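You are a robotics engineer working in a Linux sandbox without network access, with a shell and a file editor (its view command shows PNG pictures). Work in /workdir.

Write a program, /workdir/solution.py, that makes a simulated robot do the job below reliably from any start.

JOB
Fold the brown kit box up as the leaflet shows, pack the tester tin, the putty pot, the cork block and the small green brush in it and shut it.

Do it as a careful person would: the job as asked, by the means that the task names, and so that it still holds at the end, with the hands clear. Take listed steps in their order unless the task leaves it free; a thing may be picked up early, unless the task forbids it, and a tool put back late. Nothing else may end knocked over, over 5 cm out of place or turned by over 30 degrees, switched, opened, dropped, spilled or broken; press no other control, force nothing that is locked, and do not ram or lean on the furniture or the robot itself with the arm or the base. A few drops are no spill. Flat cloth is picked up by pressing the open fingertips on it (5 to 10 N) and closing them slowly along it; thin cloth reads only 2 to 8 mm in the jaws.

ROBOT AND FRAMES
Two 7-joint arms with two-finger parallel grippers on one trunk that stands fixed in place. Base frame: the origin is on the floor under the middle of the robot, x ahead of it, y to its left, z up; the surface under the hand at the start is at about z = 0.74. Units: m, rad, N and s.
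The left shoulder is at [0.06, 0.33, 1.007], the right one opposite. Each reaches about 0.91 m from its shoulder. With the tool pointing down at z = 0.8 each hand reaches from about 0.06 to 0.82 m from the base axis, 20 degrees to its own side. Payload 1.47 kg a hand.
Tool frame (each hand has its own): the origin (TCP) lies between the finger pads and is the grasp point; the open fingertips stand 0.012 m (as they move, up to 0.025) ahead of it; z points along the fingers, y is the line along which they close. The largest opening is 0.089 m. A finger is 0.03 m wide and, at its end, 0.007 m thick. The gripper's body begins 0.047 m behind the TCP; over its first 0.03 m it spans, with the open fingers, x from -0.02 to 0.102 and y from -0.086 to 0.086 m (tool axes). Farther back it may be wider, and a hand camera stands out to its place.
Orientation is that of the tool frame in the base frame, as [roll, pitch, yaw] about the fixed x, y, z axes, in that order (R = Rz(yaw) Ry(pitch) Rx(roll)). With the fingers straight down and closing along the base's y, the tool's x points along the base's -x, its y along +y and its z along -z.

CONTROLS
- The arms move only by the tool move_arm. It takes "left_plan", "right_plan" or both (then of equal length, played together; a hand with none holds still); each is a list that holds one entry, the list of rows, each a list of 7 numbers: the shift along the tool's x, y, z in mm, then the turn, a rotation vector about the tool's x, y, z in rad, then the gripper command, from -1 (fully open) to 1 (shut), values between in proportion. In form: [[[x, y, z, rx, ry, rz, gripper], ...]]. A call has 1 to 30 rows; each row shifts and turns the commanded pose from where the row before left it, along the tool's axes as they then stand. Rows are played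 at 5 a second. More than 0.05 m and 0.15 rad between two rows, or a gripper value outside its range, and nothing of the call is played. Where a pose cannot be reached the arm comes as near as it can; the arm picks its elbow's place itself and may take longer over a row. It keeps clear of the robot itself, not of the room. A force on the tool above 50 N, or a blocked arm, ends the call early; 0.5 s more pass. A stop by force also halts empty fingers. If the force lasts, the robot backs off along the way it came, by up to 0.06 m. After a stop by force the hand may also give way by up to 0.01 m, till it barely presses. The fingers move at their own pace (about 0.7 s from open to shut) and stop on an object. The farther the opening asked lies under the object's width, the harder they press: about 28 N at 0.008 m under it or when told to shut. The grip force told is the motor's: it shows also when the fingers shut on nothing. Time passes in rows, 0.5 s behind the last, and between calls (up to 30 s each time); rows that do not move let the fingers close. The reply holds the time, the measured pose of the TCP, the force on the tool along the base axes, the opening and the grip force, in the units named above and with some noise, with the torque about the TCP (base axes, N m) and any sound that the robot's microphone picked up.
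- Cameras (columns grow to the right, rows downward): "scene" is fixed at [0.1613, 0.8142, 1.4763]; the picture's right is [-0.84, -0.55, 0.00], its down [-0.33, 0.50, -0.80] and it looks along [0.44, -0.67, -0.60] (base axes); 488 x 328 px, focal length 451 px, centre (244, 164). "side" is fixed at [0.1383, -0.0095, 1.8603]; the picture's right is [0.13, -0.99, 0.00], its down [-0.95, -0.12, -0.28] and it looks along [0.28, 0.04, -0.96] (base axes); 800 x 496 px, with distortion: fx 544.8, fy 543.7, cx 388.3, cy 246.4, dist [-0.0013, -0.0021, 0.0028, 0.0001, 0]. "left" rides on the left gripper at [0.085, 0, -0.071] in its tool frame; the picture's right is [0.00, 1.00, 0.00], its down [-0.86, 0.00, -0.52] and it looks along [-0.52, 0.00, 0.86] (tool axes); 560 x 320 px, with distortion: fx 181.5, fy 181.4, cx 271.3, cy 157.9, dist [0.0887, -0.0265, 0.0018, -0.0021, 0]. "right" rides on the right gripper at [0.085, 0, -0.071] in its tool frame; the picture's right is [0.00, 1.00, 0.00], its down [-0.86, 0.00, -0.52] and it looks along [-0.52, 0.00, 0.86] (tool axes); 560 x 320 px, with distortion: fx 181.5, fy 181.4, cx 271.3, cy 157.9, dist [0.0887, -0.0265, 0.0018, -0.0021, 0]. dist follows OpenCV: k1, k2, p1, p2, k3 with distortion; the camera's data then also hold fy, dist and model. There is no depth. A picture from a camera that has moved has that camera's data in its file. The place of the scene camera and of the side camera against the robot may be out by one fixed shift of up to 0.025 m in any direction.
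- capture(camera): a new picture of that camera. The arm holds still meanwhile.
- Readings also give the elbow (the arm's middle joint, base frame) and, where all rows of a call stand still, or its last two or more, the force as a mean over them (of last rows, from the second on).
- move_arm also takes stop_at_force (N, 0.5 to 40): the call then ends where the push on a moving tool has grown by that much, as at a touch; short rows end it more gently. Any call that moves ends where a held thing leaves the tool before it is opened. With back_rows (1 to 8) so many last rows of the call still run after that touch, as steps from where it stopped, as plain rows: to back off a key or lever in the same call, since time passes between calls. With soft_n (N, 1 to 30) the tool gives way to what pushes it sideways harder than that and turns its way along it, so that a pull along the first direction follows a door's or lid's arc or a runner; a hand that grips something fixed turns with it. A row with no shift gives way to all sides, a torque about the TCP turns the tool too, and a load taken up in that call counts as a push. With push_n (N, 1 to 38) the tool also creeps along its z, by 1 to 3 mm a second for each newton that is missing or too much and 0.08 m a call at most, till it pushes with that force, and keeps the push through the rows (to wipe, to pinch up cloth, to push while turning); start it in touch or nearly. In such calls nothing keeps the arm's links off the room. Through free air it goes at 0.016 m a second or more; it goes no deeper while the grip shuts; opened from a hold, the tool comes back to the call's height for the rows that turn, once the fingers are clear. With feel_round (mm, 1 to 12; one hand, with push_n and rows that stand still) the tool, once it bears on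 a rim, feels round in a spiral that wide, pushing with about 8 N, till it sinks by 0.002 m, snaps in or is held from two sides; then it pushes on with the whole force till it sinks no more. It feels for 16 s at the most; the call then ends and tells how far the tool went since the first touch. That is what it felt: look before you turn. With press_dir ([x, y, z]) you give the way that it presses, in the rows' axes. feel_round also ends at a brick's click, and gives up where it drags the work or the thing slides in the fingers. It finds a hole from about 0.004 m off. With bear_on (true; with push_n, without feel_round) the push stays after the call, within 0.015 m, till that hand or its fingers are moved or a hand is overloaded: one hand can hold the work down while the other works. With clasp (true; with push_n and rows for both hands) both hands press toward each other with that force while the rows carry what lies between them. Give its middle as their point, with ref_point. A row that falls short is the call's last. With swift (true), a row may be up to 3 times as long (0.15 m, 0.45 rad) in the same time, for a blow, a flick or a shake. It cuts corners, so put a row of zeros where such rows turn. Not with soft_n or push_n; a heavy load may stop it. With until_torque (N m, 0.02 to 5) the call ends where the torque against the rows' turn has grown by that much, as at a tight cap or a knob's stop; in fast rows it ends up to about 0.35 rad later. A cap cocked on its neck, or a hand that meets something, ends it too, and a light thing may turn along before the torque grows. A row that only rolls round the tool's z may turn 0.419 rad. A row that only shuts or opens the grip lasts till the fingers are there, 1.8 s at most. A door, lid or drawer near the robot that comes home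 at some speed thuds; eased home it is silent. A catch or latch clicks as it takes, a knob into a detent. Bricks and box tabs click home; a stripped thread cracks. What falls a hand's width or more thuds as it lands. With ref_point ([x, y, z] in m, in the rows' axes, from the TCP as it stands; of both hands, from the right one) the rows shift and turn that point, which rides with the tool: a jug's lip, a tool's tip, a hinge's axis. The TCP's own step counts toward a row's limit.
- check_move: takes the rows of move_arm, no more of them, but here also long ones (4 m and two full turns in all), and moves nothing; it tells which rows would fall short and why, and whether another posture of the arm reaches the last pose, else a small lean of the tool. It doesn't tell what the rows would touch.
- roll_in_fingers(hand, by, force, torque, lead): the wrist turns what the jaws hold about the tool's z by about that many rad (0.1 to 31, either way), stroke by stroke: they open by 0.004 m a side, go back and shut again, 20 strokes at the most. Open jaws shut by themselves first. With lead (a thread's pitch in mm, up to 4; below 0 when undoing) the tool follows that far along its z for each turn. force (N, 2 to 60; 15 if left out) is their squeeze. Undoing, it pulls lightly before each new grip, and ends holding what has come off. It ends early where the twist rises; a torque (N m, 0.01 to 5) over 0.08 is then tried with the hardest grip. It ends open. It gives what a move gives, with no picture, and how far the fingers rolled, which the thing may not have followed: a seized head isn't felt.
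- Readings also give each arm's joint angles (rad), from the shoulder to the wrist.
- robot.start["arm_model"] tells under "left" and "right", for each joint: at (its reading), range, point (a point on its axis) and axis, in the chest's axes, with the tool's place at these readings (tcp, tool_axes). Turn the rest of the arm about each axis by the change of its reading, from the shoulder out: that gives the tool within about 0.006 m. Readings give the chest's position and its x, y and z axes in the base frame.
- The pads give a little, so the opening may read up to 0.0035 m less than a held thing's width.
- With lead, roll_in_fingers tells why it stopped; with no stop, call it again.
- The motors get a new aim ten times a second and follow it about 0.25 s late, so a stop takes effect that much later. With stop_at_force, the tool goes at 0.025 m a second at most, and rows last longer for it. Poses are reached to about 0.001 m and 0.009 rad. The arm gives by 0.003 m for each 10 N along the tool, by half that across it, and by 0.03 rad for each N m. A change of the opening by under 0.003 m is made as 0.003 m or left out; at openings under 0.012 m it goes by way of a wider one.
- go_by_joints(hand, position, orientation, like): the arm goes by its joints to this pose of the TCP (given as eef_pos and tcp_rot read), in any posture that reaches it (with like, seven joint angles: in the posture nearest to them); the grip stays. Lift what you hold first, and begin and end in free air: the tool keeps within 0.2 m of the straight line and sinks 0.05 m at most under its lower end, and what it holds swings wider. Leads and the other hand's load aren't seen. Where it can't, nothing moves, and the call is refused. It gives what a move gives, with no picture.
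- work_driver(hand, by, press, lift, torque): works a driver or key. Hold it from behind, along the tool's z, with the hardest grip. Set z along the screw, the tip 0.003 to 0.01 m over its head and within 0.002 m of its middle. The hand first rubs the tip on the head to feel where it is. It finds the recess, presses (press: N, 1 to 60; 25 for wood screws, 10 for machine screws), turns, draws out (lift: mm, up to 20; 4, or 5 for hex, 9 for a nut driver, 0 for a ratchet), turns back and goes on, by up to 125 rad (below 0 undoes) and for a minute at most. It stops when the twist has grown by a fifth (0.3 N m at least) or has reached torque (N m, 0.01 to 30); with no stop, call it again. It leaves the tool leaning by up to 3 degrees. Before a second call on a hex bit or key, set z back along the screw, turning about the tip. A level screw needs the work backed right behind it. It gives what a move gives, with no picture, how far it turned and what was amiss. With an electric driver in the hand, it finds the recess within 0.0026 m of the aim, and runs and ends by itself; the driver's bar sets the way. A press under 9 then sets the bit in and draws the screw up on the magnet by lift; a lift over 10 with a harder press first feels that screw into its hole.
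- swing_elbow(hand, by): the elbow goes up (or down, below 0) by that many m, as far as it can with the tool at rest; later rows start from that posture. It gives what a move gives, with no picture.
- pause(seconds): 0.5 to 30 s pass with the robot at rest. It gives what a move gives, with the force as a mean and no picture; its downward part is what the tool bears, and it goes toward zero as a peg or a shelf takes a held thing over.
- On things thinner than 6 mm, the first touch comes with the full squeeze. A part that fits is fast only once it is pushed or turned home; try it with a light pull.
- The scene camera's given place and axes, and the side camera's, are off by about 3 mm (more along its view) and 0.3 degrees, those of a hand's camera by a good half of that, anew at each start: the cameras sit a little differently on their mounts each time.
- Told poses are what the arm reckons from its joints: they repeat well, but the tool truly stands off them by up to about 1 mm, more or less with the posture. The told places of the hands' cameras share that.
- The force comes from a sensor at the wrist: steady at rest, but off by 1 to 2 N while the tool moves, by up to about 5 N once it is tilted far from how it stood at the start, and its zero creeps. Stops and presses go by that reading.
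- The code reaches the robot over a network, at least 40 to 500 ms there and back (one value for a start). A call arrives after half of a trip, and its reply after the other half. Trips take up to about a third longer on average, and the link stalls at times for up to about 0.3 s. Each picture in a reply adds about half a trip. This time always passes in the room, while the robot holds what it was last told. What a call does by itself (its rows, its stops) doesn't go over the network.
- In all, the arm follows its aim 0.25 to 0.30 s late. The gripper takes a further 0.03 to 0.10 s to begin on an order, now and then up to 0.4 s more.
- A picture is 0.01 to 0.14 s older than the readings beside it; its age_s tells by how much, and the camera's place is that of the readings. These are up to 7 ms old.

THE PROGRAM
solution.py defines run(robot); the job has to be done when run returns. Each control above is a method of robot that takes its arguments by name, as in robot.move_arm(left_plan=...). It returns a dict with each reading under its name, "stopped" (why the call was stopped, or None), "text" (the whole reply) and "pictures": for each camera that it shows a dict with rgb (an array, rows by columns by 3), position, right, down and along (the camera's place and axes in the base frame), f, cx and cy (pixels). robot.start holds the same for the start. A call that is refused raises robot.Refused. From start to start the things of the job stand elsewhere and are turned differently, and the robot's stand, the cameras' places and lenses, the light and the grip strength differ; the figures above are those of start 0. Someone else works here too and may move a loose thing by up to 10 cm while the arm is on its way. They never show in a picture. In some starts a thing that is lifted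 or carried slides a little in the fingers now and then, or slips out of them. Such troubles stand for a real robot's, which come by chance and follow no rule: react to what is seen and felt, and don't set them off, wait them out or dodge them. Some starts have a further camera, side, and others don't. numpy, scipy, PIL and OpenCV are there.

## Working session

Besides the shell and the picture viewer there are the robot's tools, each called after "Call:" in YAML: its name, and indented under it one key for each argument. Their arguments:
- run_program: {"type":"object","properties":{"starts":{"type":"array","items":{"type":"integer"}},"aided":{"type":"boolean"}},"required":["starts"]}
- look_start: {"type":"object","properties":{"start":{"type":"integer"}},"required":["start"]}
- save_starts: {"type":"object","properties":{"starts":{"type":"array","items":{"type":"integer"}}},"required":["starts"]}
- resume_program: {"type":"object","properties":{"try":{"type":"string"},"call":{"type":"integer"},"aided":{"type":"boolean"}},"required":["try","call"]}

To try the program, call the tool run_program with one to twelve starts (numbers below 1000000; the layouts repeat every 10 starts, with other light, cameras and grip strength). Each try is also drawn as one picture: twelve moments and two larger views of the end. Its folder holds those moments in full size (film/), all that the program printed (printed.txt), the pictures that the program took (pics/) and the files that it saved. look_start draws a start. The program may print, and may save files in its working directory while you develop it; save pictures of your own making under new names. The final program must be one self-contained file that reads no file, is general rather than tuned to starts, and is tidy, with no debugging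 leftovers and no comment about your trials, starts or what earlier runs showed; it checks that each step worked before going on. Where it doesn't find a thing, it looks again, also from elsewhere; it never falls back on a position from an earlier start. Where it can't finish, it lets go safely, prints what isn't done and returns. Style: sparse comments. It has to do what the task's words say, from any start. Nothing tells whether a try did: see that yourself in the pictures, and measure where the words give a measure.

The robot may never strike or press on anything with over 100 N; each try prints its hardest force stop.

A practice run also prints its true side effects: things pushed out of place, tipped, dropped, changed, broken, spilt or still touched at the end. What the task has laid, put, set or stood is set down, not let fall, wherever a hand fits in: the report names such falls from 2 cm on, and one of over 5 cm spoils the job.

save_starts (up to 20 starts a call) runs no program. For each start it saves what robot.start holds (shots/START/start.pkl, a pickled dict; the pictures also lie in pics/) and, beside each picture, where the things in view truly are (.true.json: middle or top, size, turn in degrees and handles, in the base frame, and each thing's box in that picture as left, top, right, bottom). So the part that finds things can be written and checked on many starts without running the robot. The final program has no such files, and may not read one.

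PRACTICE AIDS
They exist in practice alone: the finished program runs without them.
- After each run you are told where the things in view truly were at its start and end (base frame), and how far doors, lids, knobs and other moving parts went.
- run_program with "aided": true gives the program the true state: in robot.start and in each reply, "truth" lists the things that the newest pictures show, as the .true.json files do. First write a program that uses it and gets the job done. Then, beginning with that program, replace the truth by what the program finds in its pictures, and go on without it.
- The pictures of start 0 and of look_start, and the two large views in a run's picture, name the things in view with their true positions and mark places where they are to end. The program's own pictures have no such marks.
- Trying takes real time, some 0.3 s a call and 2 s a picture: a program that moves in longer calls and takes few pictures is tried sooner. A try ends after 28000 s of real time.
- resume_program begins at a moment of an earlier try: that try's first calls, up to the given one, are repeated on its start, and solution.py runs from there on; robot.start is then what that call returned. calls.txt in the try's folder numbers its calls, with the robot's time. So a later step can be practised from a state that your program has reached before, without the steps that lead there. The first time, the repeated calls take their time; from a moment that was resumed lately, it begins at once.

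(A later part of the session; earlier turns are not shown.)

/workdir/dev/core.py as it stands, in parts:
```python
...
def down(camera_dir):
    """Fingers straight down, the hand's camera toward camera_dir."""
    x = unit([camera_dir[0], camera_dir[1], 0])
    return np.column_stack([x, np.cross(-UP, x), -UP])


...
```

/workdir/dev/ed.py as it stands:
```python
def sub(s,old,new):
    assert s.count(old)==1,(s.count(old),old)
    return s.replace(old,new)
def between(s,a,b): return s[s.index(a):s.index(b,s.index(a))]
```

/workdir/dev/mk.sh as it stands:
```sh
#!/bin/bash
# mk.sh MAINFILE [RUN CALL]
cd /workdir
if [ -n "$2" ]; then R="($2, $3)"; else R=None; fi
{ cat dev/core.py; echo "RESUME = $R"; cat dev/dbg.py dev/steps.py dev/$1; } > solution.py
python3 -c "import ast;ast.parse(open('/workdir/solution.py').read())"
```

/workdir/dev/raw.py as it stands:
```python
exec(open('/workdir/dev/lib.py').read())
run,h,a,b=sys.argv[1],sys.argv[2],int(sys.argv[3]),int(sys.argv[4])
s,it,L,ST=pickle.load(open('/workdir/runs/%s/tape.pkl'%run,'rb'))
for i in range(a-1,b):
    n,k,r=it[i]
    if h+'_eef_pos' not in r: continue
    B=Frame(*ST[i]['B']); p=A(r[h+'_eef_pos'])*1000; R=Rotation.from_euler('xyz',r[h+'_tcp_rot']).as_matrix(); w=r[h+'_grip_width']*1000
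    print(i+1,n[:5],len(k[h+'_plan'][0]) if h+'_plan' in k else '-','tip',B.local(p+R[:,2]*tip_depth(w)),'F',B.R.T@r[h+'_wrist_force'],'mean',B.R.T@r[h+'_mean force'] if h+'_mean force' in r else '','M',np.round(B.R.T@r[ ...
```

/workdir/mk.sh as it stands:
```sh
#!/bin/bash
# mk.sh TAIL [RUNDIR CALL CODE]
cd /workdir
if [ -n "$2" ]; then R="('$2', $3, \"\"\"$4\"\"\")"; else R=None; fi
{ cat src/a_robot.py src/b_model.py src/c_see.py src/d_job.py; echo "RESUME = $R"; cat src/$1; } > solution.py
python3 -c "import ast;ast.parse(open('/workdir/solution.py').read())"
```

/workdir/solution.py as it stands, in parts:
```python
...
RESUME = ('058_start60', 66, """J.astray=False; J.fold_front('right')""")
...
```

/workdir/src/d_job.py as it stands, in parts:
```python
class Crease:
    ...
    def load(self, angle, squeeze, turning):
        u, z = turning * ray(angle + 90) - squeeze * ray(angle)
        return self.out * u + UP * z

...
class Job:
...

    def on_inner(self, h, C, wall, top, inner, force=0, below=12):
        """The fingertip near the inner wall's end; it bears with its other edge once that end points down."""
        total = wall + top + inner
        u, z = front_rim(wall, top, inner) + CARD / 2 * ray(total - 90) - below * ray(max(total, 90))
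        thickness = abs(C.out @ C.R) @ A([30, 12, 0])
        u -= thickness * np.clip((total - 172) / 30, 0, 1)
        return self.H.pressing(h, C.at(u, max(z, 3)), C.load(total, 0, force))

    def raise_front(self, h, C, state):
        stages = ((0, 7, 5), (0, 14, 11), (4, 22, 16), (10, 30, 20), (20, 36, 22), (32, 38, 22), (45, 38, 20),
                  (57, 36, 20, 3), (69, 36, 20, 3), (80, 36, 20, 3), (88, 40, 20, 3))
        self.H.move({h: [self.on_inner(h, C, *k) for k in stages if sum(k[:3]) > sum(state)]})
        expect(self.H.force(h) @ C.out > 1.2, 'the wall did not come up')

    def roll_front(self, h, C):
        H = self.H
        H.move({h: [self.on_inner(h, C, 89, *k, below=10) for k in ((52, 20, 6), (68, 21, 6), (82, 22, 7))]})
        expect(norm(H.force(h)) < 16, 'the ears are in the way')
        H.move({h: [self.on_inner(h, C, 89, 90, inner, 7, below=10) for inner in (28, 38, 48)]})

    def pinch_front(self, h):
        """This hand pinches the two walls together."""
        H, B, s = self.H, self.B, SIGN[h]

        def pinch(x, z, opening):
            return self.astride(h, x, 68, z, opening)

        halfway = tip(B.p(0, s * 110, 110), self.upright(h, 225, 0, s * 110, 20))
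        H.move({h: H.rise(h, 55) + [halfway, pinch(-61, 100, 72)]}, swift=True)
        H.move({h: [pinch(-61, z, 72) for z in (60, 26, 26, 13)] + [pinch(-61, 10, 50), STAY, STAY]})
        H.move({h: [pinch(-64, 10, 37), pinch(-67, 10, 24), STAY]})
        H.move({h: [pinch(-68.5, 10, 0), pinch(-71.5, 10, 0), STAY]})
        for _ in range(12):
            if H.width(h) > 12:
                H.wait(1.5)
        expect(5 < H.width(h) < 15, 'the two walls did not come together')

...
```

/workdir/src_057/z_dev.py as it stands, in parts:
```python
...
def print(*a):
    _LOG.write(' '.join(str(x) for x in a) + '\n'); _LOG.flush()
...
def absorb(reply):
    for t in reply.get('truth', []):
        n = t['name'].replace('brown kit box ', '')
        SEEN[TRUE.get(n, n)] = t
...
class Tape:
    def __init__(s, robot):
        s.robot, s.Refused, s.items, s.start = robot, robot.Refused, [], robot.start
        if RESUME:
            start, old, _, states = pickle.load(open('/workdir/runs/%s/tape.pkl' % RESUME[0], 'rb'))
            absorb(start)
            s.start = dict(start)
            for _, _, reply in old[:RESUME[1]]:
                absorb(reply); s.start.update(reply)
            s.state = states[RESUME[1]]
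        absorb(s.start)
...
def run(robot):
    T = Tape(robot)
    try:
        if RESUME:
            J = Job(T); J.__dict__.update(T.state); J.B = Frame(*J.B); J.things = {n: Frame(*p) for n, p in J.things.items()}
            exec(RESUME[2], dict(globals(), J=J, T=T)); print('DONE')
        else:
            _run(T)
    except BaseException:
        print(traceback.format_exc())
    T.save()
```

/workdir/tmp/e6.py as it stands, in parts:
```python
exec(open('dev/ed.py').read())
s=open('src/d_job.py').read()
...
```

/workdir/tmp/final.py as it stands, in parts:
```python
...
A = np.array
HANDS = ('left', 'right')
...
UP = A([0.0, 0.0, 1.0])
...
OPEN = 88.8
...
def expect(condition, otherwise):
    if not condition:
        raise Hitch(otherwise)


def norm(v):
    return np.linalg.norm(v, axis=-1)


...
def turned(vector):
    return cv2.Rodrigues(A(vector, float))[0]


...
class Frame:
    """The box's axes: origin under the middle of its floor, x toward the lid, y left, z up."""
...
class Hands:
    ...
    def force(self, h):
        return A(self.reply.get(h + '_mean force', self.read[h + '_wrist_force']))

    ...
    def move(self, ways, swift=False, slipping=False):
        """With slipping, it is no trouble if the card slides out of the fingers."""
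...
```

Call:
resume_program:
  try: "058_start60"
  call: 66
  aided: true

```text
start 60: the program ran to its end; ended at 230 s after 35 calls; force stops 0; side effects: none; picture: runs/060_start60/film.png
truly, at the start (base frame, m): brown kit box middle [0.499, -0.045, 0.741], turned -94.0 degrees; tester tin middle [0.402, 0.176, 0.751], turned 90.0 degrees; brown kit box inside top [0.5, -0.045, 0.743], turned -94.0 degrees; putty pot middle [0.344, -0.274, 0.751], turned 96.0 degrees; cork block middle [0.491, 0.198, 0.75], turned 76.0 degrees; small green brush middle [0.495, -0.371, 0.748], turned -67.0 degrees; brown kit box left front ear middle [0.406, 0.093, 0.741], turned to -0.0 degrees (shut 90.0, open 0.0); brown kit box left side middle [0.508, 0.086, 0.741], turned to 0.0 degrees (shut 90.0, open 0.0); brown kit box left back ear middle [0.609, 0.078, 0.741], turned to 0.0 degrees (shut 90.0, open 0.0); brown kit box front wall middle [0.398, -0.038, 0.741], turned to -0.0 degrees (shut 90.0, open 0.0); brown kit box wall top middle [0.37, -0.036, 0.741], turned to -0.0 degrees (shut 90.0, open 0.0); brown kit box inner wall middle [0.343, -0.034, 0.741], turned to -0.0 degrees (shut 90.0, open 0.0); brown kit box right side middle [0.489, -0.176, 0.741], turned to 0.0 degrees (shut 90.0, open 0.0); brown kit box right front ear middle [0.387, -0.168, 0.741], turned to -0.0 degrees (shut 90.0, open 0.0); brown kit box right back ear middle [0.59, -0.183, 0.741], turned to 0.0 degrees (shut 90.0, open 0.0); brown kit box back wall middle [0.6, -0.053, 0.741], turned to -0.0 degrees (shut 90.0, open 0.0)
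truly, at the end (base frame, m): brown kit box middle [0.499, -0.046, 0.742], turned -94.0 degrees; tester tin middle [0.402, 0.176, 0.751], turned 90.0 degrees; brown kit box inside top [0.501, -0.046, 0.743], turned -94.0 degrees; putty pot middle [0.344, -0.274, 0.751], turned 96.0 degrees; cork block middle [0.581, 0.197, 0.75], turned 76.0 degrees; small green brush middle [0.495, -0.371, 0.748], turned -67.0 degrees; brown kit box wall top middle [0.426, -0.041, 0.791], turned to 90.2 degrees (shut 90.0, open 0.0); brown kit box left back ear middle [0.576, 0.027, 0.765], turned to 93.1 degrees (shut 90.0, open 0.0); brown kit box left side middle [0.506, 0.059, 0.766], turned to 91.4 degrees (shut 90.0, open 0.0); brown kit box front wall middle [0.422, -0.041, 0.766], turned to 89.4 degrees (shut 90.0, open 0.0); brown kit box inner wall middle [0.429, -0.041, 0.766], turned to 89.0 degrees (shut 90.0, open 0.0); brown kit box right front ear middle [0.42, -0.117, 0.765], turned to 89.6 degrees (shut 90.0, open 0.0); brown kit box left front ear middle [0.431, 0.035, 0.765], turned to 89.6 degrees (shut 90.0, open 0.0); brown kit box back wall middle [0.6, -0.054, 0.742], turned to -0.1 degrees (shut 90.0, open 0.0); brown kit box right back ear middle [0.563, -0.13, 0.765], turned to 96.4 degrees (shut 90.0, open 0.0); brown kit box right side middle [0.491, -0.152, 0.766], turned to 91.4 degrees (shut 90.0, open 0.0)
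truly, parts that move: brown kit box left front ear turns from 90 (shut) to 0 (open) degrees: -0 at the start, -56.8 to 167.1 on the way, 89.6 at the end; brown kit box left side turns from 90 (shut) to 0 (open) degrees: 0 at the start, 0 to 154.1 on the way, 91.4 at the end; brown kit box left back ear turns from 90 (shut) to 0 (open) degrees: 0 at the start, -56.8 to 168.5 on the way, 93.1 at the end; brown kit box front wall turns from 90 (shut) to 0 (open) degrees: -0 at the start, -0 to 90.7 on the way, 89.4 at the end; brown kit box wall top turns from 90 (shut) to 0 (open) degrees: -0 at the start, -0 to 97.8 on the way, 90.2 at the end; brown kit box inner wall turns from 90 (shut) to 0 (open) degrees: -0 at the start, -0 to 109.1 on the way, 89 at the end; brown kit box right side turns from 90 (shut) to 0 (open) degrees: 0 at the start, 0 to 153.6 on the way, 91.4 at the end; brown kit box right front ear turns from 90 (shut) to 0 (open) degrees: -0 at the start, -55.2 to 168.1 on the way, 89.6 at the end
```

```bash
cd /workdir && cat runs/060_start60/log.txt | sed -E 's/ (lbe|rbe|lfe|rfe|ls|rs)=-?[0-9]+//g' | cut -c1-200
```

```text
== rolling the front wall into its slots
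#1 169 travel L[32.0,64.9,117.7] F[-0.1,-0.3,-0.3] R[-196.1,-17.6,114.4] F[0.0,-0.1,0.1] 
  look [498.4 -46.6  -4.1] sup 0.34 err(-0,-2,-0) fw 0/0 wt 0/-0 iw 0/-0
#4 174 meet_rim L[31.9,18.4,3.1] F[3.7,4.9,34.8] R[-194.9,-17.4,-0.1] F[-2.0,-1.2,14.1] 
#5 176 meet_rim R[-185.1,-17.5,-0.2] F[-4.4,-1.9,5.4] 
  settle out -1.0 up -0.2
#6 178 lift_front R[-160.4,-18.1,44.0] F[-9.4,-0.5,7.1] iw=27 wt=33 
#7 180 lift_front R[-195.3,-16.9,4.5] F[0.1,0.2,0.3] iw=9 wt=12 
#8 183 raise_front R[-51.7,-34.4,74.9] F[-4.4,0.2,2.5] fw=91 iw=22 wt=33 
#9 184 roll_front R[-32.6,-34.4,43.5] F[-1.2,0.3,5.7] iw=38 wt=70 
#10 186 roll_front R[-37.6,-34.2,24.0] F[3.4,-0.7,5.7] wt=98 
#11 188 pinch_front L[-60.9,90.3,100.8] F[0.2,0.0,-0.1] w72 
#12 190 pinch_front L[-61.6,65.7,10.4] F[-0.1,0.0,-0.4] w50 box(-2,0,0) 
#13 191 pinch_front L[-67.1,65.6,10.4] F[0.0,0.0,-0.3] w27 fw=89 iw=61 
#14 192 pinch_front L[-71.1,65.4,10.2] F[0.6,-0.2,1.2] w25 iw=66 wt=94 box(-4,0,0) 
#27 219 lock_front L[-73.4,65.7,9.4] F[0.0,-0.2,-1.0] w9 R[-72.1,-19.0,65.6] F[-0.2,0.1,0.4] iw=109 wt=71 
#28 220 lock_front L[-73.2,65.6,10.4] F[0.0,0.0,-0.3] w16 R[-72.5,-18.6,57.6] F[0.0,-0.1,0.3] iw=103 wt=76 
#29 221 lock_front R[-72.3,-19.0,52.4] F[-0.8,-1.4,10.2] iw=97 wt=82 heard: click, click 
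#30 222 lock_front R[-71.9,-19.1,51.4] F[0.5,-0.5,28.2] iw=89 wt=90 
#31 225 lock_front L[-58.3,84.6,80.6] F[0.1,0.0,-0.5] w76 R[-72.4,-19.1,51.6] F[-0.6,-0.3,10.4] 
#32 226 lock_front R[-72.5,-19.2,68.8] F[-0.1,-0.0,0.0] 
#33 229 travel L[32.0,65.7,119.0] F[-0.1,-0.4,-0.4] R[-144.4,-15.9,114.1] F[0.3,0.1,0.0] 
  look [497.7 -47.3  -4.3] sup 0.33 err(-1,-1,-0) fw 90/89 wt 96/90 iw 90/89
DONE
```

```bash
cd /workdir && python3 - <<'E'
exec(open('dev/ed.py').read())
s=open('src/z_dev.py').read()
s=sub(s,"""            for _, _, reply in old[:RESUME[1]]:
                absorb(reply); s.start.update(reply)
""","""            def measured(r, h): return A(r[h + '_eef_pos']) * 1000, Rotation.from_euler('xyz', r[h + '_tcp_rot']).as_matrix()
            s.aim = {h: (*measured(start, h), OPEN) for h in HANDS}
            for name, kw, reply in old[:RESUME[1]]:
                absorb(reply); s.start.update(reply)
                for h in HANDS:
                    p, R, w = s.aim[h]
                    for row in kw.get(h + '_plan', [[]])[0]:
                        p, R, w = p + R @ A(row[:3]), R @ turned(row[3:6]), (1 - row[6]) * OPEN / 2
                    if name == 'go_by_joints' and kw['hand'] == h:
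                        p, R = A(kw['position']) * 1000, Rotation.from_euler('xyz', kw['orientation']).as_matrix()
                    if reply.get('stopped'): p, R = measured(s.start, h)
                    s.aim[h] = (p, R, w)
""")
s=sub(s,"J.B = Frame(*J.B);","J.B = Frame(*J.B); J.H.aim = T.aim;")
open('src/z_dev.py','w').write(s)
E
python3 dev/raw.py 060_start60 left 13 28 | cut -c1-120; python3 - <<'E'
import pickle
s,it,L,ST=pickle.load(open('/workdir/runs/058_start60/tape.pkl','rb'))
print([ (i+1,n) for i,(n,k,r) in enumerate(it)][64:86])
E
```

```text
13 move_ 3 tip [-67.1  65.6  10.4] F [ 0.   0.  -0.3] mean  M [0.02, -0.01, 0.01] w26.7 g5 q [0.7, 0.3, -0.1, 2.3, 0.6, 
14 move_ 3 tip [-71.1  65.4  10.2] F [ 0.6 -0.2  1.2] mean  M [0.13, -0.22, -0.02] w25.1 g16 q  
15 pause - tip [-71.3  65.5  10. ] F [-0.2 -0.3  1.6] mean [ 0.1 -0.2  1.5] M [0.12, -0.25, -0.04] w25.1 g16 q  
16 pause - tip [-71.4  65.6  10. ] F [-0.4 -0.6  1.5] mean [-0.5 -0.4  1.5] M [0.13, -0.23, -0.03] w24.8 g16 q  
17 pause - tip [-71.1  65.4  10.4] F [-0.8 -0.8  2.1] mean [-0.9 -0.3  1.6] M [0.14, -0.34, -0.04] w21.5 g18 q  
18 pause - tip [-71.3  65.6  10. ] F [-0.9 -0.5  2.2] mean [-0.9 -0.4  2.4] M [0.12, -0.35, -0.03] w21.1 g17 q  
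19 pause - tip [-71.3  65.6  10. ] F [-1.  -0.5  2.2] mean [-1.  -0.4  2.3] M [0.12, -0.33, -0.03] w20.8 g16 q  
20 pause - tip [-71.4  65.7  10.3] F [-0.7 -0.1  1.1] mean [-0.8 -0.2  1.4] M [0.1, -0.16, 0.01] w18.2 g16 q  
21 pause - tip [-71.4  65.6  10.3] F [-0.7 -0.1  1. ] mean [-0.7 -0.1  1.1] M [0.1, -0.13, 0.01] w17.5 g14 q  
22 pause - tip [-71.4  65.6  10.3] F [-0.4  0.2  0.8] mean [-0.7 -0.1  0.9] M [0.08, -0.09, -0.01] w17.2 g13 q  
23 pause - tip [-71.4  65.6  10.3] F [-0.7 -0.2  0.6] mean [-0.7 -0.1  0.8] M [0.1, -0.12, 0.0] w16.8 g13 q  
24 pause - tip [-71.4  65.6  10.3] F [-0.5 -0.   0.8] mean [-0.6 -0.1  0.7] M [0.1, -0.09, 0.01] w16.5 g12 q  
25 pause - tip [-71.4  65.6  10.6] F [-0.8  0.   0.8] mean [-0.6 -0.1  0.7] M [0.1, -0.17, 0.02] w14.5 g20 q  
26 pause - tip [-71.6  65.7   9.3] F [-0.   0.1 -0.4] mean [ 0.  -0.1 -0.4] M [0.02, 0.04, 0.01] w9.2 g16 q  
27 move_ 4 tip [-73.4  65.7   9.4] F [ 0.  -0.2 -1. ] mean  M [0.04, 0.05, 0.01] w9.2 g16 q  
28 move_ 2 tip [-73.2  65.6  10.4] F [ 0.   0.  -0.3] mean  M [-0.01, -0.0, 0.0] w15.5 g0 q  
[(65, 'move_arm'), (66, 'move_arm'), (67, 'capture'), (68, 'capture'), (69, 'move_arm'), (70, 'move_arm'), (71, 'move_arm'), (72, 'move_arm'), (73, 'move_arm'), (74, 'move_arm'), (75, 'move_arm'), (76, 'move_arm'), (77, 'move_arm'), (78, 'move_arm'), (79, 'move_arm'), (80, 'move_arm'), (81, 'move_arm'), (82, 'move_arm'), (83, 'move_arm'), (84, 'move_arm'), (85, 'move_arm'), (86, 'move_arm')]
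```

```bash
cd /workdir && ./mk.sh z_dev.py 058_start60 72 "J.H.wait(0.5); note('x',HANDS); C=Crease(J.B.p(-76.5,-35),J.B.d(-1,0),J.upright('right',270,-190,-35)); J.raise_front('right',C,(0,0,0)); J.roll_front('right',C)"
```

```text
(no output)
```

Call:
resume_program:
  try: "058_start60"
  call: 72
  aided: true

```text
start 60: the program ran to its end; ended at 185 s after 4 calls; force stops 0; side effects: kit box is still touched; kit box inner is still touched; picture: runs/061_start60/film.png
truly, at the start (base frame, m): brown kit box middle [0.499, -0.045, 0.741], turned -94.0 degrees; tester tin middle [0.402, 0.176, 0.751], turned 90.0 degrees; brown kit box inside top [0.5, -0.045, 0.743], turned -94.0 degrees; putty pot middle [0.344, -0.274, 0.751], turned 96.0 degrees; cork block middle [0.491, 0.198, 0.75], turned 76.0 degrees; small green brush middle [0.495, -0.371, 0.748], turned -67.0 degrees; brown kit box left front ear middle [0.406, 0.093, 0.741], turned to -0.0 degrees (shut 90.0, open 0.0); brown kit box left side middle [0.508, 0.086, 0.741], turned to 0.0 degrees (shut 90.0, open 0.0); brown kit box left back ear middle [0.609, 0.078, 0.741], turned to 0.0 degrees (shut 90.0, open 0.0); brown kit box front wall middle [0.398, -0.038, 0.741], turned to -0.0 degrees (shut 90.0, open 0.0); brown kit box wall top middle [0.37, -0.036, 0.741], turned to -0.0 degrees (shut 90.0, open 0.0); brown kit box inner wall middle [0.343, -0.034, 0.741], turned to -0.0 degrees (shut 90.0, open 0.0); brown kit box right side middle [0.489, -0.176, 0.741], turned to 0.0 degrees (shut 90.0, open 0.0); brown kit box right front ear middle [0.387, -0.168, 0.741], turned to -0.0 degrees (shut 90.0, open 0.0); brown kit box right back ear middle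 [0.59, -0.183, 0.741], turned to 0.0 degrees (shut 90.0, open 0.0); brown kit box back wall middle [0.6, -0.053, 0.741], turned to -0.0 degrees (shut 90.0, open 0.0)
truly, at the end (base frame, m): brown kit box middle [0.499, -0.046, 0.741], turned -94.0 degrees; tester tin middle [0.402, 0.176, 0.751], turned 90.0 degrees; brown kit box inside top [0.501, -0.047, 0.743], turned -94.0 degrees; putty pot middle [0.344, -0.274, 0.751], turned 96.0 degrees; cork block middle [0.581, 0.197, 0.75], turned 76.0 degrees; small green brush middle [0.495, -0.371, 0.748], turned -67.0 degrees; brown kit box inner wall middle [0.445, -0.043, 0.774], turned to 69.7 degrees (shut 90.0, open 0.0); brown kit box wall top middle [0.426, -0.042, 0.792], turned to 70.3 degrees (shut 90.0, open 0.0); brown kit box right front ear middle [0.424, -0.118, 0.765], turned to 94.8 degrees (shut 90.0, open 0.0); brown kit box front wall middle [0.423, -0.042, 0.766], turned to 89.9 degrees (shut 90.0, open 0.0); brown kit box left back ear middle [0.576, 0.027, 0.765], turned to 93.3 degrees (shut 90.0, open 0.0); brown kit box back wall middle [0.601, -0.053, 0.742], turned to 0.0 degrees (shut 90.0, open 0.0); brown kit box right side middle [0.493, -0.152, 0.766], turned to 91.7 degrees (shut 90.0, open 0.0); brown kit box left side middle [0.506, 0.059, 0.766], turned to 91.7 degrees (shut 90.0, open 0.0); brown kit box right back ear middle [0.564, -0.129, 0.765], turned to 96.5 degrees (shut 90.0, open 0.0); brown kit box left front ear middle [0.433, 0.034, 0.765], turned to 92.4 degrees (shut 90.0, open 0.0)
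truly, parts that move: brown kit box left front ear turns from 90 (shut) to 0 (open) degrees: -0 at the start, -0 to 94 on the way, 92.4 at the end; brown kit box left side turns from 90 (shut) to 0 (open) degrees: 0 at the start, 0 to 92.1 on the way, 91.7 at the end; brown kit box left back ear turns from 90 (shut) to 0 (open) degrees: 0 at the start, 0 to 93.3 on the way, 93.3 at the end; brown kit box front wall turns from 90 (shut) to 0 (open) degrees: -0 at the start, -0 to 90.7 on the way, 89.9 at the end; brown kit box wall top turns from 90 (shut) to 0 (open) degrees: -0 at the start, -0 to 70.3 on the way, 70.3 at the end; brown kit box inner wall turns from 90 (shut) to 0 (open) degrees: -0 at the start, -0 to 69.7 on the way, 69.7 at the end; brown kit box right side turns from 90 (shut) to 0 (open) degrees: 0 at the start, 0 to 92 on the way, 91.7 at the end; brown kit box right front ear turns from 90 (shut) to 0 (open) degrees: -0 at the start, -0 to 94.8 on the way, 94.8 at the end
```

```bash
cd /workdir; cat runs/061_start60/log.txt | cut -c1-220
```

```text
#1 179 x L[32.0,19.1,3.1] F[4.2,5.0,34.4] R[-194.4,-18.9,5.0] F[-0.0,-0.1,0.2] iw=16 lbe=93 lfe=92 ls=92 rbe=97 rfe=95 rs=92 wt=8 
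#2 182 raise_front R[-50.0,-36.2,75.4] F[-4.1,0.3,2.2] fw=91 iw=34 lfe=94 wt=24 
#3 184 roll_front R[-31.1,-36.6,42.9] F[-1.0,-0.3,5.1] iw=40 wt=68 
#4 185 roll_front R[-37.1,-36.6,24.1] F[2.4,-0.6,5.8] iw=70 lfe=92 wt=70 
DONE
```

```bash
cd /workdir && python3 - <<'E'
exec(open('dev/ed.py').read())
s=open('src/d_job.py').read()
old=between(s,"    def roll_front(self","    def pinch_front")
new='''    def roll_front(self, h, C):
        """Bearing near the creases and dragging away from them bends the wall top rather than the inner wall."""
        H = self.H
        H.move({h: [self.on_inner(h, C, 89, *k) for k in ((52, 20, 7), (68, 21, 7), (82, 22, 10, 26))]})
        expect(norm(H.force(h)) < 19, 'the ears are in the way')
        H.move({h: [self.on_inner(h, C, 89, 90, *k) for k in ((28, 10, 28), (38, 9, 22), (48, 8, 16))]})

'''
s=sub(s,old,new)
s=sub(s,"inner, force=0, below=12):","inner, force=0, below=18):")
s=sub(s,'"""The fingertip near the inner wall\'s end; it bears with its other edge once that end points down."""','"""The fingertip that far from the inner wall\'s end; it bears with its other edge once that end points down."""')
open('src/d_job.py','w').write(s)
E
./mk.sh z_dev.py 058_start60 72 "J.H.wait(0.5); note('x',HANDS); C=Crease(J.B.p(-76.5,-35),J.B.d(-1,0),J.upright('right',270,-190,-35)); J.raise_front('right',C,(0,0,0)); J.roll_front('right',C); J.pinch_front('left'); J.lock_front('right', C.R)"
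```

```text
(no output)
```

Call:
resume_program:
  try: "058_start60"
  call: 72
  aided: true

```text
start 60: the program ran to its end; ended at 211 s after 19 calls; force stops 0; side effects: none; picture: runs/062_start60/film.png
truly, at the start (base frame, m): brown kit box middle [0.499, -0.045, 0.741], turned -94.0 degrees; tester tin middle [0.402, 0.176, 0.751], turned 90.0 degrees; brown kit box inside top [0.5, -0.045, 0.743], turned -94.0 degrees; putty pot middle [0.344, -0.274, 0.751], turned 96.0 degrees; cork block middle [0.491, 0.198, 0.75], turned 76.0 degrees; small green brush middle [0.495, -0.371, 0.748], turned -67.0 degrees; brown kit box left front ear middle [0.406, 0.093, 0.741], turned to -0.0 degrees (shut 90.0, open 0.0); brown kit box left side middle [0.508, 0.086, 0.741], turned to 0.0 degrees (shut 90.0, open 0.0); brown kit box left back ear middle [0.609, 0.078, 0.741], turned to 0.0 degrees (shut 90.0, open 0.0); brown kit box front wall middle [0.398, -0.038, 0.741], turned to -0.0 degrees (shut 90.0, open 0.0); brown kit box wall top middle [0.37, -0.036, 0.741], turned to -0.0 degrees (shut 90.0, open 0.0); brown kit box inner wall middle [0.343, -0.034, 0.741], turned to -0.0 degrees (shut 90.0, open 0.0); brown kit box right side middle [0.489, -0.176, 0.741], turned to 0.0 degrees (shut 90.0, open 0.0); brown kit box right front ear middle [0.387, -0.168, 0.741], turned to -0.0 degrees (shut 90.0, open 0.0); brown kit box right back ear middle [0.59, -0.183, 0.741], turned to 0.0 degrees (shut 90.0, open 0.0); brown kit box back wall middle [0.6, -0.053, 0.741], turned to -0.0 degrees (shut 90.0, open 0.0)
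truly, at the end (base frame, m): brown kit box middle [0.5, -0.047, 0.742], turned -94.0 degrees; tester tin middle [0.402, 0.176, 0.751], turned 90.0 degrees; brown kit box inside top [0.501, -0.047, 0.743], turned -94.0 degrees; putty pot middle [0.344, -0.274, 0.751], turned 96.0 degrees; cork block middle [0.581, 0.197, 0.75], turned 76.0 degrees; small green brush middle [0.495, -0.371, 0.748], turned -67.0 degrees; brown kit box wall top middle [0.426, -0.042, 0.791], turned to 89.5 degrees (shut 90.0, open 0.0); brown kit box inner wall middle [0.43, -0.042, 0.767], turned to 89.7 degrees (shut 90.0, open 0.0); brown kit box front wall middle [0.423, -0.042, 0.766], turned to 89.4 degrees (shut 90.0, open 0.0); brown kit box left front ear middle [0.432, 0.034, 0.765], turned to 89.6 degrees (shut 90.0, open 0.0); brown kit box right front ear middle [0.421, -0.118, 0.765], turned to 89.6 degrees (shut 90.0, open 0.0); brown kit box left side middle [0.507, 0.058, 0.766], turned to 91.4 degrees (shut 90.0, open 0.0); brown kit box right side middle [0.492, -0.153, 0.766], turned to 91.4 degrees (shut 90.0, open 0.0); brown kit box left back ear middle [0.577, 0.026, 0.765], turned to 93.1 degrees (shut 90.0, open 0.0); brown kit box right back ear middle [0.564, -0.131, 0.765], turned to 96.4 degrees (shut 90.0, open 0.0); brown kit box back wall middle [0.601, -0.055, 0.742], turned to -0.1 degrees (shut 90.0, open 0.0)
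truly, parts that move: brown kit box left front ear turns from 90 (shut) to 0 (open) degrees: -0 at the start, -0 to 93.9 on the way, 89.6 at the end; brown kit box left side turns from 90 (shut) to 0 (open) degrees: 0 at the start, 0 to 92.1 on the way, 91.4 at the end; brown kit box left back ear turns from 90 (shut) to 0 (open) degrees: 0 at the start, 0 to 93.3 on the way, 93.1 at the end; brown kit box front wall turns from 90 (shut) to 0 (open) degrees: -0 at the start, -0 to 90.7 on the way, 89.4 at the end; brown kit box wall top turns from 90 (shut) to 0 (open) degrees: -0 at the start, -0 to 96.4 on the way, 89.5 at the end; brown kit box inner wall turns from 90 (shut) to 0 (open) degrees: -0 at the start, -0 to 108.9 on the way, 89.7 at the end; brown kit box right side turns from 90 (shut) to 0 (open) degrees: 0 at the start, 0 to 92 on the way, 91.4 at the end; brown kit box right front ear turns from 90 (shut) to 0 (open) degrees: -0 at the start, -0 to 94.8 on the way, 89.6 at the end
```

```bash
cd /workdir && cat runs/062_start60/log.txt | sed -E 's/ (lbe|rbe|lfe|rfe|ls|rs)=-?[0-9]+//g' | cut -c1-200;  python3 dev/raw.py 062_start60 left 7 22 | cut -c1-130
```

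```text
#1 179 x L[32.0,19.1,3.1] F[4.2,5.0,34.4] R[-194.4,-18.9,5.0] F[-0.0,-0.1,0.2] iw=16 wt=8 
#2 182 raise_front R[-55.9,-36.1,72.3] F[-3.7,0.5,3.3] fw=91 iw=32 wt=23 
#3 184 roll_front R[-47.1,-36.0,47.5] F[-1.8,0.3,11.2] iw=41 wt=68 
#4 185 roll_front R[-41.9,-36.5,28.4] F[2.3,-0.4,8.9] fw=88 iw=45 wt=92 
#5 187 pinch_front L[-61.1,90.1,100.3] F[0.0,-0.2,-0.4] w72 
#6 189 pinch_front L[-60.4,65.7,9.4] F[0.0,-0.0,-0.1] w50 
#7 190 pinch_front L[-67.0,66.1,10.0] F[0.1,-0.2,-0.1] w26 iw=63 wt=96 
#8 192 pinch_front L[-70.9,65.6,9.1] F[-0.1,-0.7,0.8] w24 iw=74 wt=89 box(-4,-0,0) 
#14 204 lock_front L[-72.4,65.6,8.8] F[-0.2,-0.1,-0.1] w9 R[-71.2,-20.9,65.3] F[0.0,-0.6,0.1] fw=90 iw=109 wt=71 
#15 206 lock_front L[-72.5,65.6,9.4] F[-0.0,0.3,-0.1] w16 R[-71.6,-20.3,58.2] F[0.2,0.1,0.0] iw=104 wt=75 
#16 207 lock_front R[-71.7,-20.8,52.3] F[-0.9,-1.3,10.9] iw=97 wt=82 heard: click, click 
#17 208 lock_front R[-71.8,-20.8,51.6] F[1.0,-0.5,28.1] iw=90 wt=90 
#18 210 lock_front L[-58.0,84.9,79.5] F[0.1,0.0,-0.5] w76 R[-71.7,-20.8,51.8] F[0.2,-0.7,10.8] 
#19 211 lock_front R[-71.6,-20.7,69.3] F[-0.1,-0.1,0.3] 
DONE
7 move_ 3 tip [-67.   66.1  10. ] F [ 0.1 -0.2 -0.1] mean  M [0.01, 0.03, -0.01] w26.4 g5 q [0.7, 0.3, -0.1, 2.3, 0.6, 0.5, 1.6] 
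8 move_ 3 tip [-70.9  65.6   9.1] F [-0.1 -0.7  0.8] mean  M [0.09, -0.19, -0.01] w23.8 g18 q  
9 pause - tip [-71.2  65.5   9.3] F [-0.7 -0.2  1.1] mean [-0.5 -0.2  0.8] M [0.1, -0.17, 0.01] w21.1 g18 q  
10 pause - tip [-71.3  65.2  10.1] F [-0.8 -0.3  1.2] mean [-0.7 -0.1  0.9] M [0.14, -0.22, 0.04] w19.1 g18 q  
11 pause - tip [-71.1  65.4   9.3] F [-0.5 -0.3 -0.1] mean [-0.4 -0.1  0.2] M [0.02, -0.09, 0.01] w16.8 g14 q  
12 pause - tip [-71.2  65.4   9.3] F [-0.1  0.1 -0.2] mean [-0.3 -0.2 -0.1] M [0.02, -0.01, -0.01] w15.8 g12 q  
13 pause - tip [-71.3  65.7   9.1] F [ 0.  -0.3 -0.1] mean [-0.1 -0.2 -0.1] M [0.08, 0.08, 0.01] w9.2 g18 q  
14 move_ 4 tip [-72.4  65.6   8.8] F [-0.2 -0.1 -0.1] mean  M [0.05, 0.05, 0.01] w9.2 g17 q  
15 move_ 2 tip [-72.5  65.6   9.4] F [-0.   0.3 -0.1] mean  M [-0.05, 0.01, 0.0] w16.5 g0 q  
16 move_ - tip [-72.6  65.6   9.6] F [-0.   0.1 -0.4] mean  M [-0.02, 0.02, 0.01] w16.5 g0 q  
17 move_ - tip [-72.7  65.7   9.6] F [-0.   0.4 -0.2] mean  M [-0.06, -0.0, 0.01] w16.5 g0 q  
18 move_ 7 tip [-58.   84.9  79.5] F [ 0.1  0.  -0.5] mean  M [-0.01, 0.01, 0.0] w75.9 g0 q  
19 move_ - tip [-58.   84.9  79.7] F [-0.2 -0.  -0.6] mean  M [-0.02, -0.01, 0.01] w75.9 g0 q  Traceback (most recent call last):
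  File "/workdir/dev/raw.py", line 5, in <module>
    n,k,r=it[i]
          ~~^^^
IndexError: list index out of range
```

```bash
cd /workdir && python3 - <<'E'
exec(open('dev/ed.py').read())
s=open('src/d_job.py').read()
s=sub(s,"((52, 20, 7), (68, 21, 7), (82, 22, 10, 26))","((52, 20, 8), (68, 21, 8), (82, 22, 13, 30))")
s=sub(s,"((28, 10, 28), (38, 9, 22), (48, 8, 16))","((28, 15, 33), (38, 13, 28), (48, 10, 22))")
s=sub(s,"< 19, 'the ears are","< 25, 'the ears are")
s=sub(s,"inner, force=0, below=18):","inner, force=0, below=22):")
open('src/d_job.py','w').write(s)
E
./mk.sh z_dev.py 058_start60 72 "J.H.wait(0.5); note('x',HANDS); C=Crease(J.B.p(-76.5,-35),J.B.d(-1,0),J.upright('right',270,-190,-35)); J.raise_front('right',C,(0,0,0)); J.roll_front('right',C); J.pinch_front('left'); J.lock_front('right', C.R)"
```

```text
(no output)
```

Call:
resume_program:
  try: "058_start60"
  call: 72
  aided: true

```text
start 60: the program ran to its end; ended at 182 s after 2 calls; force stops 0; side effects: kit box is still touched; kit box inner is still touched; picture: runs/063_start60/film.png
truly, at the start (base frame, m): brown kit box middle [0.499, -0.045, 0.741], turned -94.0 degrees; tester tin middle [0.402, 0.176, 0.751], turned 90.0 degrees; brown kit box inside top [0.5, -0.045, 0.743], turned -94.0 degrees; putty pot middle [0.344, -0.274, 0.751], turned 96.0 degrees; cork block middle [0.491, 0.198, 0.75], turned 76.0 degrees; small green brush middle [0.495, -0.371, 0.748], turned -67.0 degrees; brown kit box left front ear middle [0.406, 0.093, 0.741], turned to -0.0 degrees (shut 90.0, open 0.0); brown kit box left side middle [0.508, 0.086, 0.741], turned to 0.0 degrees (shut 90.0, open 0.0); brown kit box left back ear middle [0.609, 0.078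, 0.741], turned to 0.0 degrees (shut 90.0, open 0.0); brown kit box front wall middle [0.398, -0.038, 0.741], turned to -0.0 degrees (shut 90.0, open 0.0); brown kit box wall top middle [0.37, -0.036, 0.741], turned to -0.0 degrees (shut 90.0, open 0.0); brown kit box inner wall middle [0.343, -0.034, 0.741], turned to -0.0 degrees (shut 90.0, open 0.0); brown kit box right side middle [0.489, -0.176, 0.741], turned to 0.0 degrees (shut 90.0, open 0.0); brown kit box right front ear middle [0.387, -0.168, 0.741], turned to -0.0 degrees (shut 90.0, open 0.0); brown kit box right back ear middle [0.59, -0.183, 0.741], turned to 0.0 degrees (shut 90.0, open 0.0); brown kit box back wall middle [0.6, -0.053, 0.741], turned to -0.0 degrees (shut 90.0, open 0.0)
truly, at the end (base frame, m): brown kit box middle [0.5, -0.047, 0.741], turned -94.0 degrees; tester tin middle [0.402, 0.176, 0.751], turned 90.0 degrees; brown kit box inside top [0.502, -0.047, 0.743], turned -94.0 degrees; putty pot middle [0.344, -0.274, 0.751], turned 96.0 degrees; cork block middle [0.581, 0.197, 0.75], turned 76.0 degrees; small green brush middle [0.495, -0.371, 0.748], turned -67.0 degrees; brown kit box inner wall middle [0.446, -0.043, 0.81], turned to 33.8 degrees (shut 90.0, open 0.0); brown kit box wall top middle [0.425, -0.042, 0.794], turned to 21.7 degrees (shut 90.0, open 0.0); brown kit box left back ear middle [0.576, 0.027, 0.765], turned to 93.3 degrees (shut 90.0, open 0.0); brown kit box back wall middle [0.601, -0.053, 0.742], turned to 0.0 degrees (shut 90.0, open 0.0); brown kit box front wall middle [0.424, -0.042, 0.766], turned to 90.6 degrees (shut 90.0, open 0.0); brown kit box right front ear middle [0.424, -0.119, 0.765], turned to 94.8 degrees (shut 90.0, open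 0.0); brown kit box left side middle [0.506, 0.059, 0.766], turned to 92.1 degrees (shut 90.0, open 0.0); brown kit box right back ear middle [0.565, -0.129, 0.765], turned to 96.5 degrees (shut 90.0, open 0.0); brown kit box right side middle [0.493, -0.152, 0.766], turned to 91.9 degrees (shut 90.0, open 0.0); brown kit box left front ear middle [0.433, 0.034, 0.765], turned to 92.4 degrees (shut 90.0, open 0.0)
truly, parts that move: brown kit box left front ear turns from 90 (shut) to 0 (open) degrees: -0 at the start, -0 to 92.4 on the way, 92.4 at the end; brown kit box left side turns from 90 (shut) to 0 (open) degrees: 0 at the start, 0 to 92.1 on the way, 92.1 at the end; brown kit box left back ear turns from 90 (shut) to 0 (open) degrees: 0 at the start, 0 to 93.3 on the way, 93.3 at the end; brown kit box front wall turns from 90 (shut) to 0 (open) degrees: -0 at the start, -0 to 90.6 on the way, 90.6 at the end; brown kit box wall top turns from 90 (shut) to 0 (open) degrees: -0 at the start, -0 to 21.7 on the way, 21.7 at the end; brown kit box inner wall turns from 90 (shut) to 0 (open) degrees: -0 at the start, -0 to 33.8 on the way, 33.8 at the end; brown kit box right side turns from 90 (shut) to 0 (open) degrees: 0 at the start, 0 to 92 on the way, 91.9 at the end; brown kit box right front ear turns from 90 (shut) to 0 (open) degrees: -0 at the start, -0 to 94.8 on the way, 94.8 at the end
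```

```bash
cd /workdir && cat runs/063_start60/log.txt | cut -c1-200
```

```text
#1 179 x L[32.0,19.1,3.1] F[4.2,5.0,34.4] R[-194.4,-18.9,5.0] F[-0.0,-0.1,0.2] iw=16 lbe=93 lfe=92 ls=92 rbe=97 rfe=95 rs=92 wt=8 
#2 182 raise_front R[-57.5,-35.8,71.5] F[-1.0,0.9,4.2] fw=91 iw=34 wt=22 
Traceback (most recent call last):
  File "solution.py", line 1671, in run
    exec(RESUME[2], dict(globals(), J=J, T=T)); print('DONE')
    ~~~~^^^^^^^^^^^^^^^^^^^^^^^^^^^^^^^^^^^^^^
  File "<string>", line 1, in <module>
  File "solution.py", line 1180, in raise_front
    expect(self.H.force(h) @ C.out > 1.2, 'the wall did not come up')
    ~~~~~~^^^^^^^^^^^^^^^^^^^^^^^^^^^^^^^^^^^^^^^^^^^^^^^^^^^^^^^^^^^
  File "solution.py", line 44, in expect
    raise Hitch(otherwise)
<run_path>.Hitch: the wall did not come up
```

```bash
cd /workdir && python3 - <<'E'
exec(open('dev/ed.py').read())
s=open('src/d_job.py').read()
s=sub(s,"expect(self.H.force(h) @ C.out > 1.2, 'the wall did not come up')","expect(self.H.force(h) @ (C.out + UP) > 2.2, 'the wall did not come up')")
s=sub(s,"(57, 36, 20, 3), (69, 36, 20, 3), (80, 36, 20, 3), (88, 40, 20, 3))","(57, 36, 20, 3), (69, 36, 20, 4), (80, 36, 20, 5), (88, 40, 20, 5))")
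open('src/d_job.py','w').write(s)
E
./mk.sh z_dev.py 058_start60 72 "J.H.wait(0.5); note('x',HANDS); C=Crease(J.B.p(-76.5,-35),J.B.d(-1,0),J.upright('right',270,-190,-35)); J.raise_front('right',C,(0,0,0)); J.roll_front('right',C); J.pinch_front('left'); J.lock_front('right', C.R)"
```

```text
(no output)
```

Call:
resume_program:
  try: "058_start60"
  call: 72
  aided: true

```text
start 60: the program ran to its end; ended at 226 s after 26 calls; force stops 0; side effects: none; picture: runs/064_start60/film.png
truly, at the start (base frame, m): brown kit box middle [0.499, -0.045, 0.741], turned -94.0 degrees; tester tin middle [0.402, 0.176, 0.751], turned 90.0 degrees; brown kit box inside top [0.5, -0.045, 0.743], turned -94.0 degrees; putty pot middle [0.344, -0.274, 0.751], turned 96.0 degrees; cork block middle [0.491, 0.198, 0.75], turned 76.0 degrees; small green brush middle [0.495, -0.371, 0.748], turned -67.0 degrees; brown kit box left front ear middle [0.406, 0.093, 0.741], turned to -0.0 degrees (shut 90.0, open 0.0); brown kit box left side middle [0.508, 0.086, 0.741], turned to 0.0 degrees (shut 90.0, open 0.0); brown kit box left back ear middle [0.609, 0.078, 0.741], turned to 0.0 degrees (shut 90.0, open 0.0); brown kit box front wall middle [0.398, -0.038, 0.741], turned to -0.0 degrees (shut 90.0, open 0.0); brown kit box wall top middle [0.37, -0.036, 0.741], turned to -0.0 degrees (shut 90.0, open 0.0); brown kit box inner wall middle [0.343, -0.034, 0.741], turned to -0.0 degrees (shut 90.0, open 0.0); brown kit box right side middle [0.489, -0.176, 0.741], turned to 0.0 degrees (shut 90.0, open 0.0); brown kit box right front ear middle [0.387, -0.168, 0.741], turned to -0.0 degrees (shut 90.0, open 0.0); brown kit box right back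 ear middle [0.59, -0.183, 0.741], turned to 0.0 degrees (shut 90.0, open 0.0); brown kit box back wall middle [0.6, -0.053, 0.741], turned to -0.0 degrees (shut 90.0, open 0.0)
truly, at the end (base frame, m): brown kit box middle [0.5, -0.047, 0.742], turned -94.0 degrees; tester tin middle [0.402, 0.176, 0.751], turned 90.0 degrees; brown kit box inside top [0.501, -0.048, 0.743], turned -94.0 degrees; putty pot middle [0.344, -0.274, 0.751], turned 96.0 degrees; cork block middle [0.581, 0.197, 0.75], turned 76.0 degrees; small green brush middle [0.495, -0.371, 0.748], turned -67.0 degrees; brown kit box wall top middle [0.426, -0.042, 0.791], turned to 90.1 degrees (shut 90.0, open 0.0); brown kit box inner wall middle [0.43, -0.043, 0.766], turned to 89.1 degrees (shut 90.0, open 0.0); brown kit box front wall middle [0.423, -0.042, 0.766], turned to 89.4 degrees (shut 90.0, open 0.0); brown kit box left front ear middle [0.432, 0.034, 0.765], turned to 89.6 degrees (shut 90.0, open 0.0); brown kit box right front ear middle [0.421, -0.119, 0.765], turned to 89.6 degrees (shut 90.0, open 0.0); brown kit box left side middle [0.507, 0.058, 0.766], turned to 91.5 degrees (shut 90.0, open 0.0); brown kit box right side middle [0.492, -0.153, 0.766], turned to 91.5 degrees (shut 90.0, open 0.0); brown kit box left back ear middle [0.577, 0.026, 0.765], turned to 93.1 degrees (shut 90.0, open 0.0); brown kit box right back ear middle [0.564, -0.131, 0.765], turned to 96.4 degrees (shut 90.0, open 0.0); brown kit box back wall middle [0.601, -0.054, 0.742], turned to -0.1 degrees (shut 90.0, open 0.0)
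truly, parts that move: brown kit box left front ear turns from 90 (shut) to 0 (open) degrees: -0 at the start, -0 to 92.5 on the way, 89.6 at the end; brown kit box left side turns from 90 (shut) to 0 (open) degrees: 0 at the start, 0 to 92.1 on the way, 91.5 at the end; brown kit box left back ear turns from 90 (shut) to 0 (open) degrees: 0 at the start, 0 to 93.3 on the way, 93.1 at the end; brown kit box front wall turns from 90 (shut) to 0 (open) degrees: -0 at the start, -0 to 90.6 on the way, 89.4 at the end; brown kit box wall top turns from 90 (shut) to 0 (open) degrees: -0 at the start, -0 to 97.7 on the way, 90.1 at the end; brown kit box inner wall turns from 90 (shut) to 0 (open) degrees: -0 at the start, -0 to 108.9 on the way, 89.1 at the end; brown kit box right side turns from 90 (shut) to 0 (open) degrees: 0 at the start, 0 to 92 on the way, 91.5 at the end; brown kit box right front ear turns from 90 (shut) to 0 (open) degrees: -0 at the start, -0 to 94.8 on the way, 89.6 at the end
```

```bash
cd /workdir && cat runs/064_start60/log.txt | cut -c1-200
```

```text
#1 179 x L[32.0,19.1,3.1] F[4.2,5.0,34.4] R[-194.4,-18.9,5.0] F[-0.0,-0.1,0.2] iw=16 lbe=93 lfe=92 ls=92 rbe=97 rfe=95 rs=92 wt=8 
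#2 182 raise_front R[-57.3,-36.4,71.0] F[-1.9,1.7,4.5] fw=91 iw=33 wt=24 box(1,-0,1) 
#3 184 roll_front R[-51.8,-36.3,46.1] F[1.4,2.2,8.7] fw=88 iw=38 wt=79 box(1,-0,1) 
#4 185 roll_front R[-46.7,-36.7,34.0] F[2.6,-0.3,10.6] iw=45 rfe=91 wt=92 box(1,-0,1) 
#5 187 pinch_front L[-60.7,90.4,99.9] F[0.0,-0.2,-0.4] w72 iw=40 lfe=90 wt=97 box(-1,-0,1) 
#6 189 pinch_front L[-60.9,65.7,10.3] F[0.1,-0.2,-0.2] w50 box(-1,-0,1) 
#7 190 pinch_front L[-67.0,66.1,10.0] F[-0.4,0.1,-0.2] w27 iw=61 box(-2,-0,-1) 
#8 192 pinch_front L[-70.8,65.5,9.5] F[0.4,0.5,1.2] w26 iw=66 wt=94 box(-4,-0,0) 
#21 219 lock_front L[-73.1,66.2,9.1] F[0.0,-0.1,-0.7] w9 R[-72.0,-20.3,65.8] F[0.2,0.0,0.3] fw=90 iw=109 wt=71 
#22 220 lock_front L[-73.0,65.9,10.0] F[-0.1,-0.0,-0.4] w16 R[-71.6,-20.2,57.9] F[0.1,0.0,0.2] iw=103 wt=76 
#23 221 lock_front R[-71.8,-20.4,52.3] F[-0.1,-0.7,9.6] iw=96 wt=83 heard: click, click 
#24 222 lock_front R[-71.8,-20.5,51.4] F[0.8,-0.5,28.4] iw=89 wt=90 
#25 224 lock_front L[-58.2,85.1,80.0] F[-0.1,-0.1,-0.3] w76 R[-71.8,-20.6,51.6] F[0.1,-0.5,11.0] 
#26 226 lock_front R[-72.0,-20.3,69.2] F[0.2,0.1,0.2] 
DONE
```

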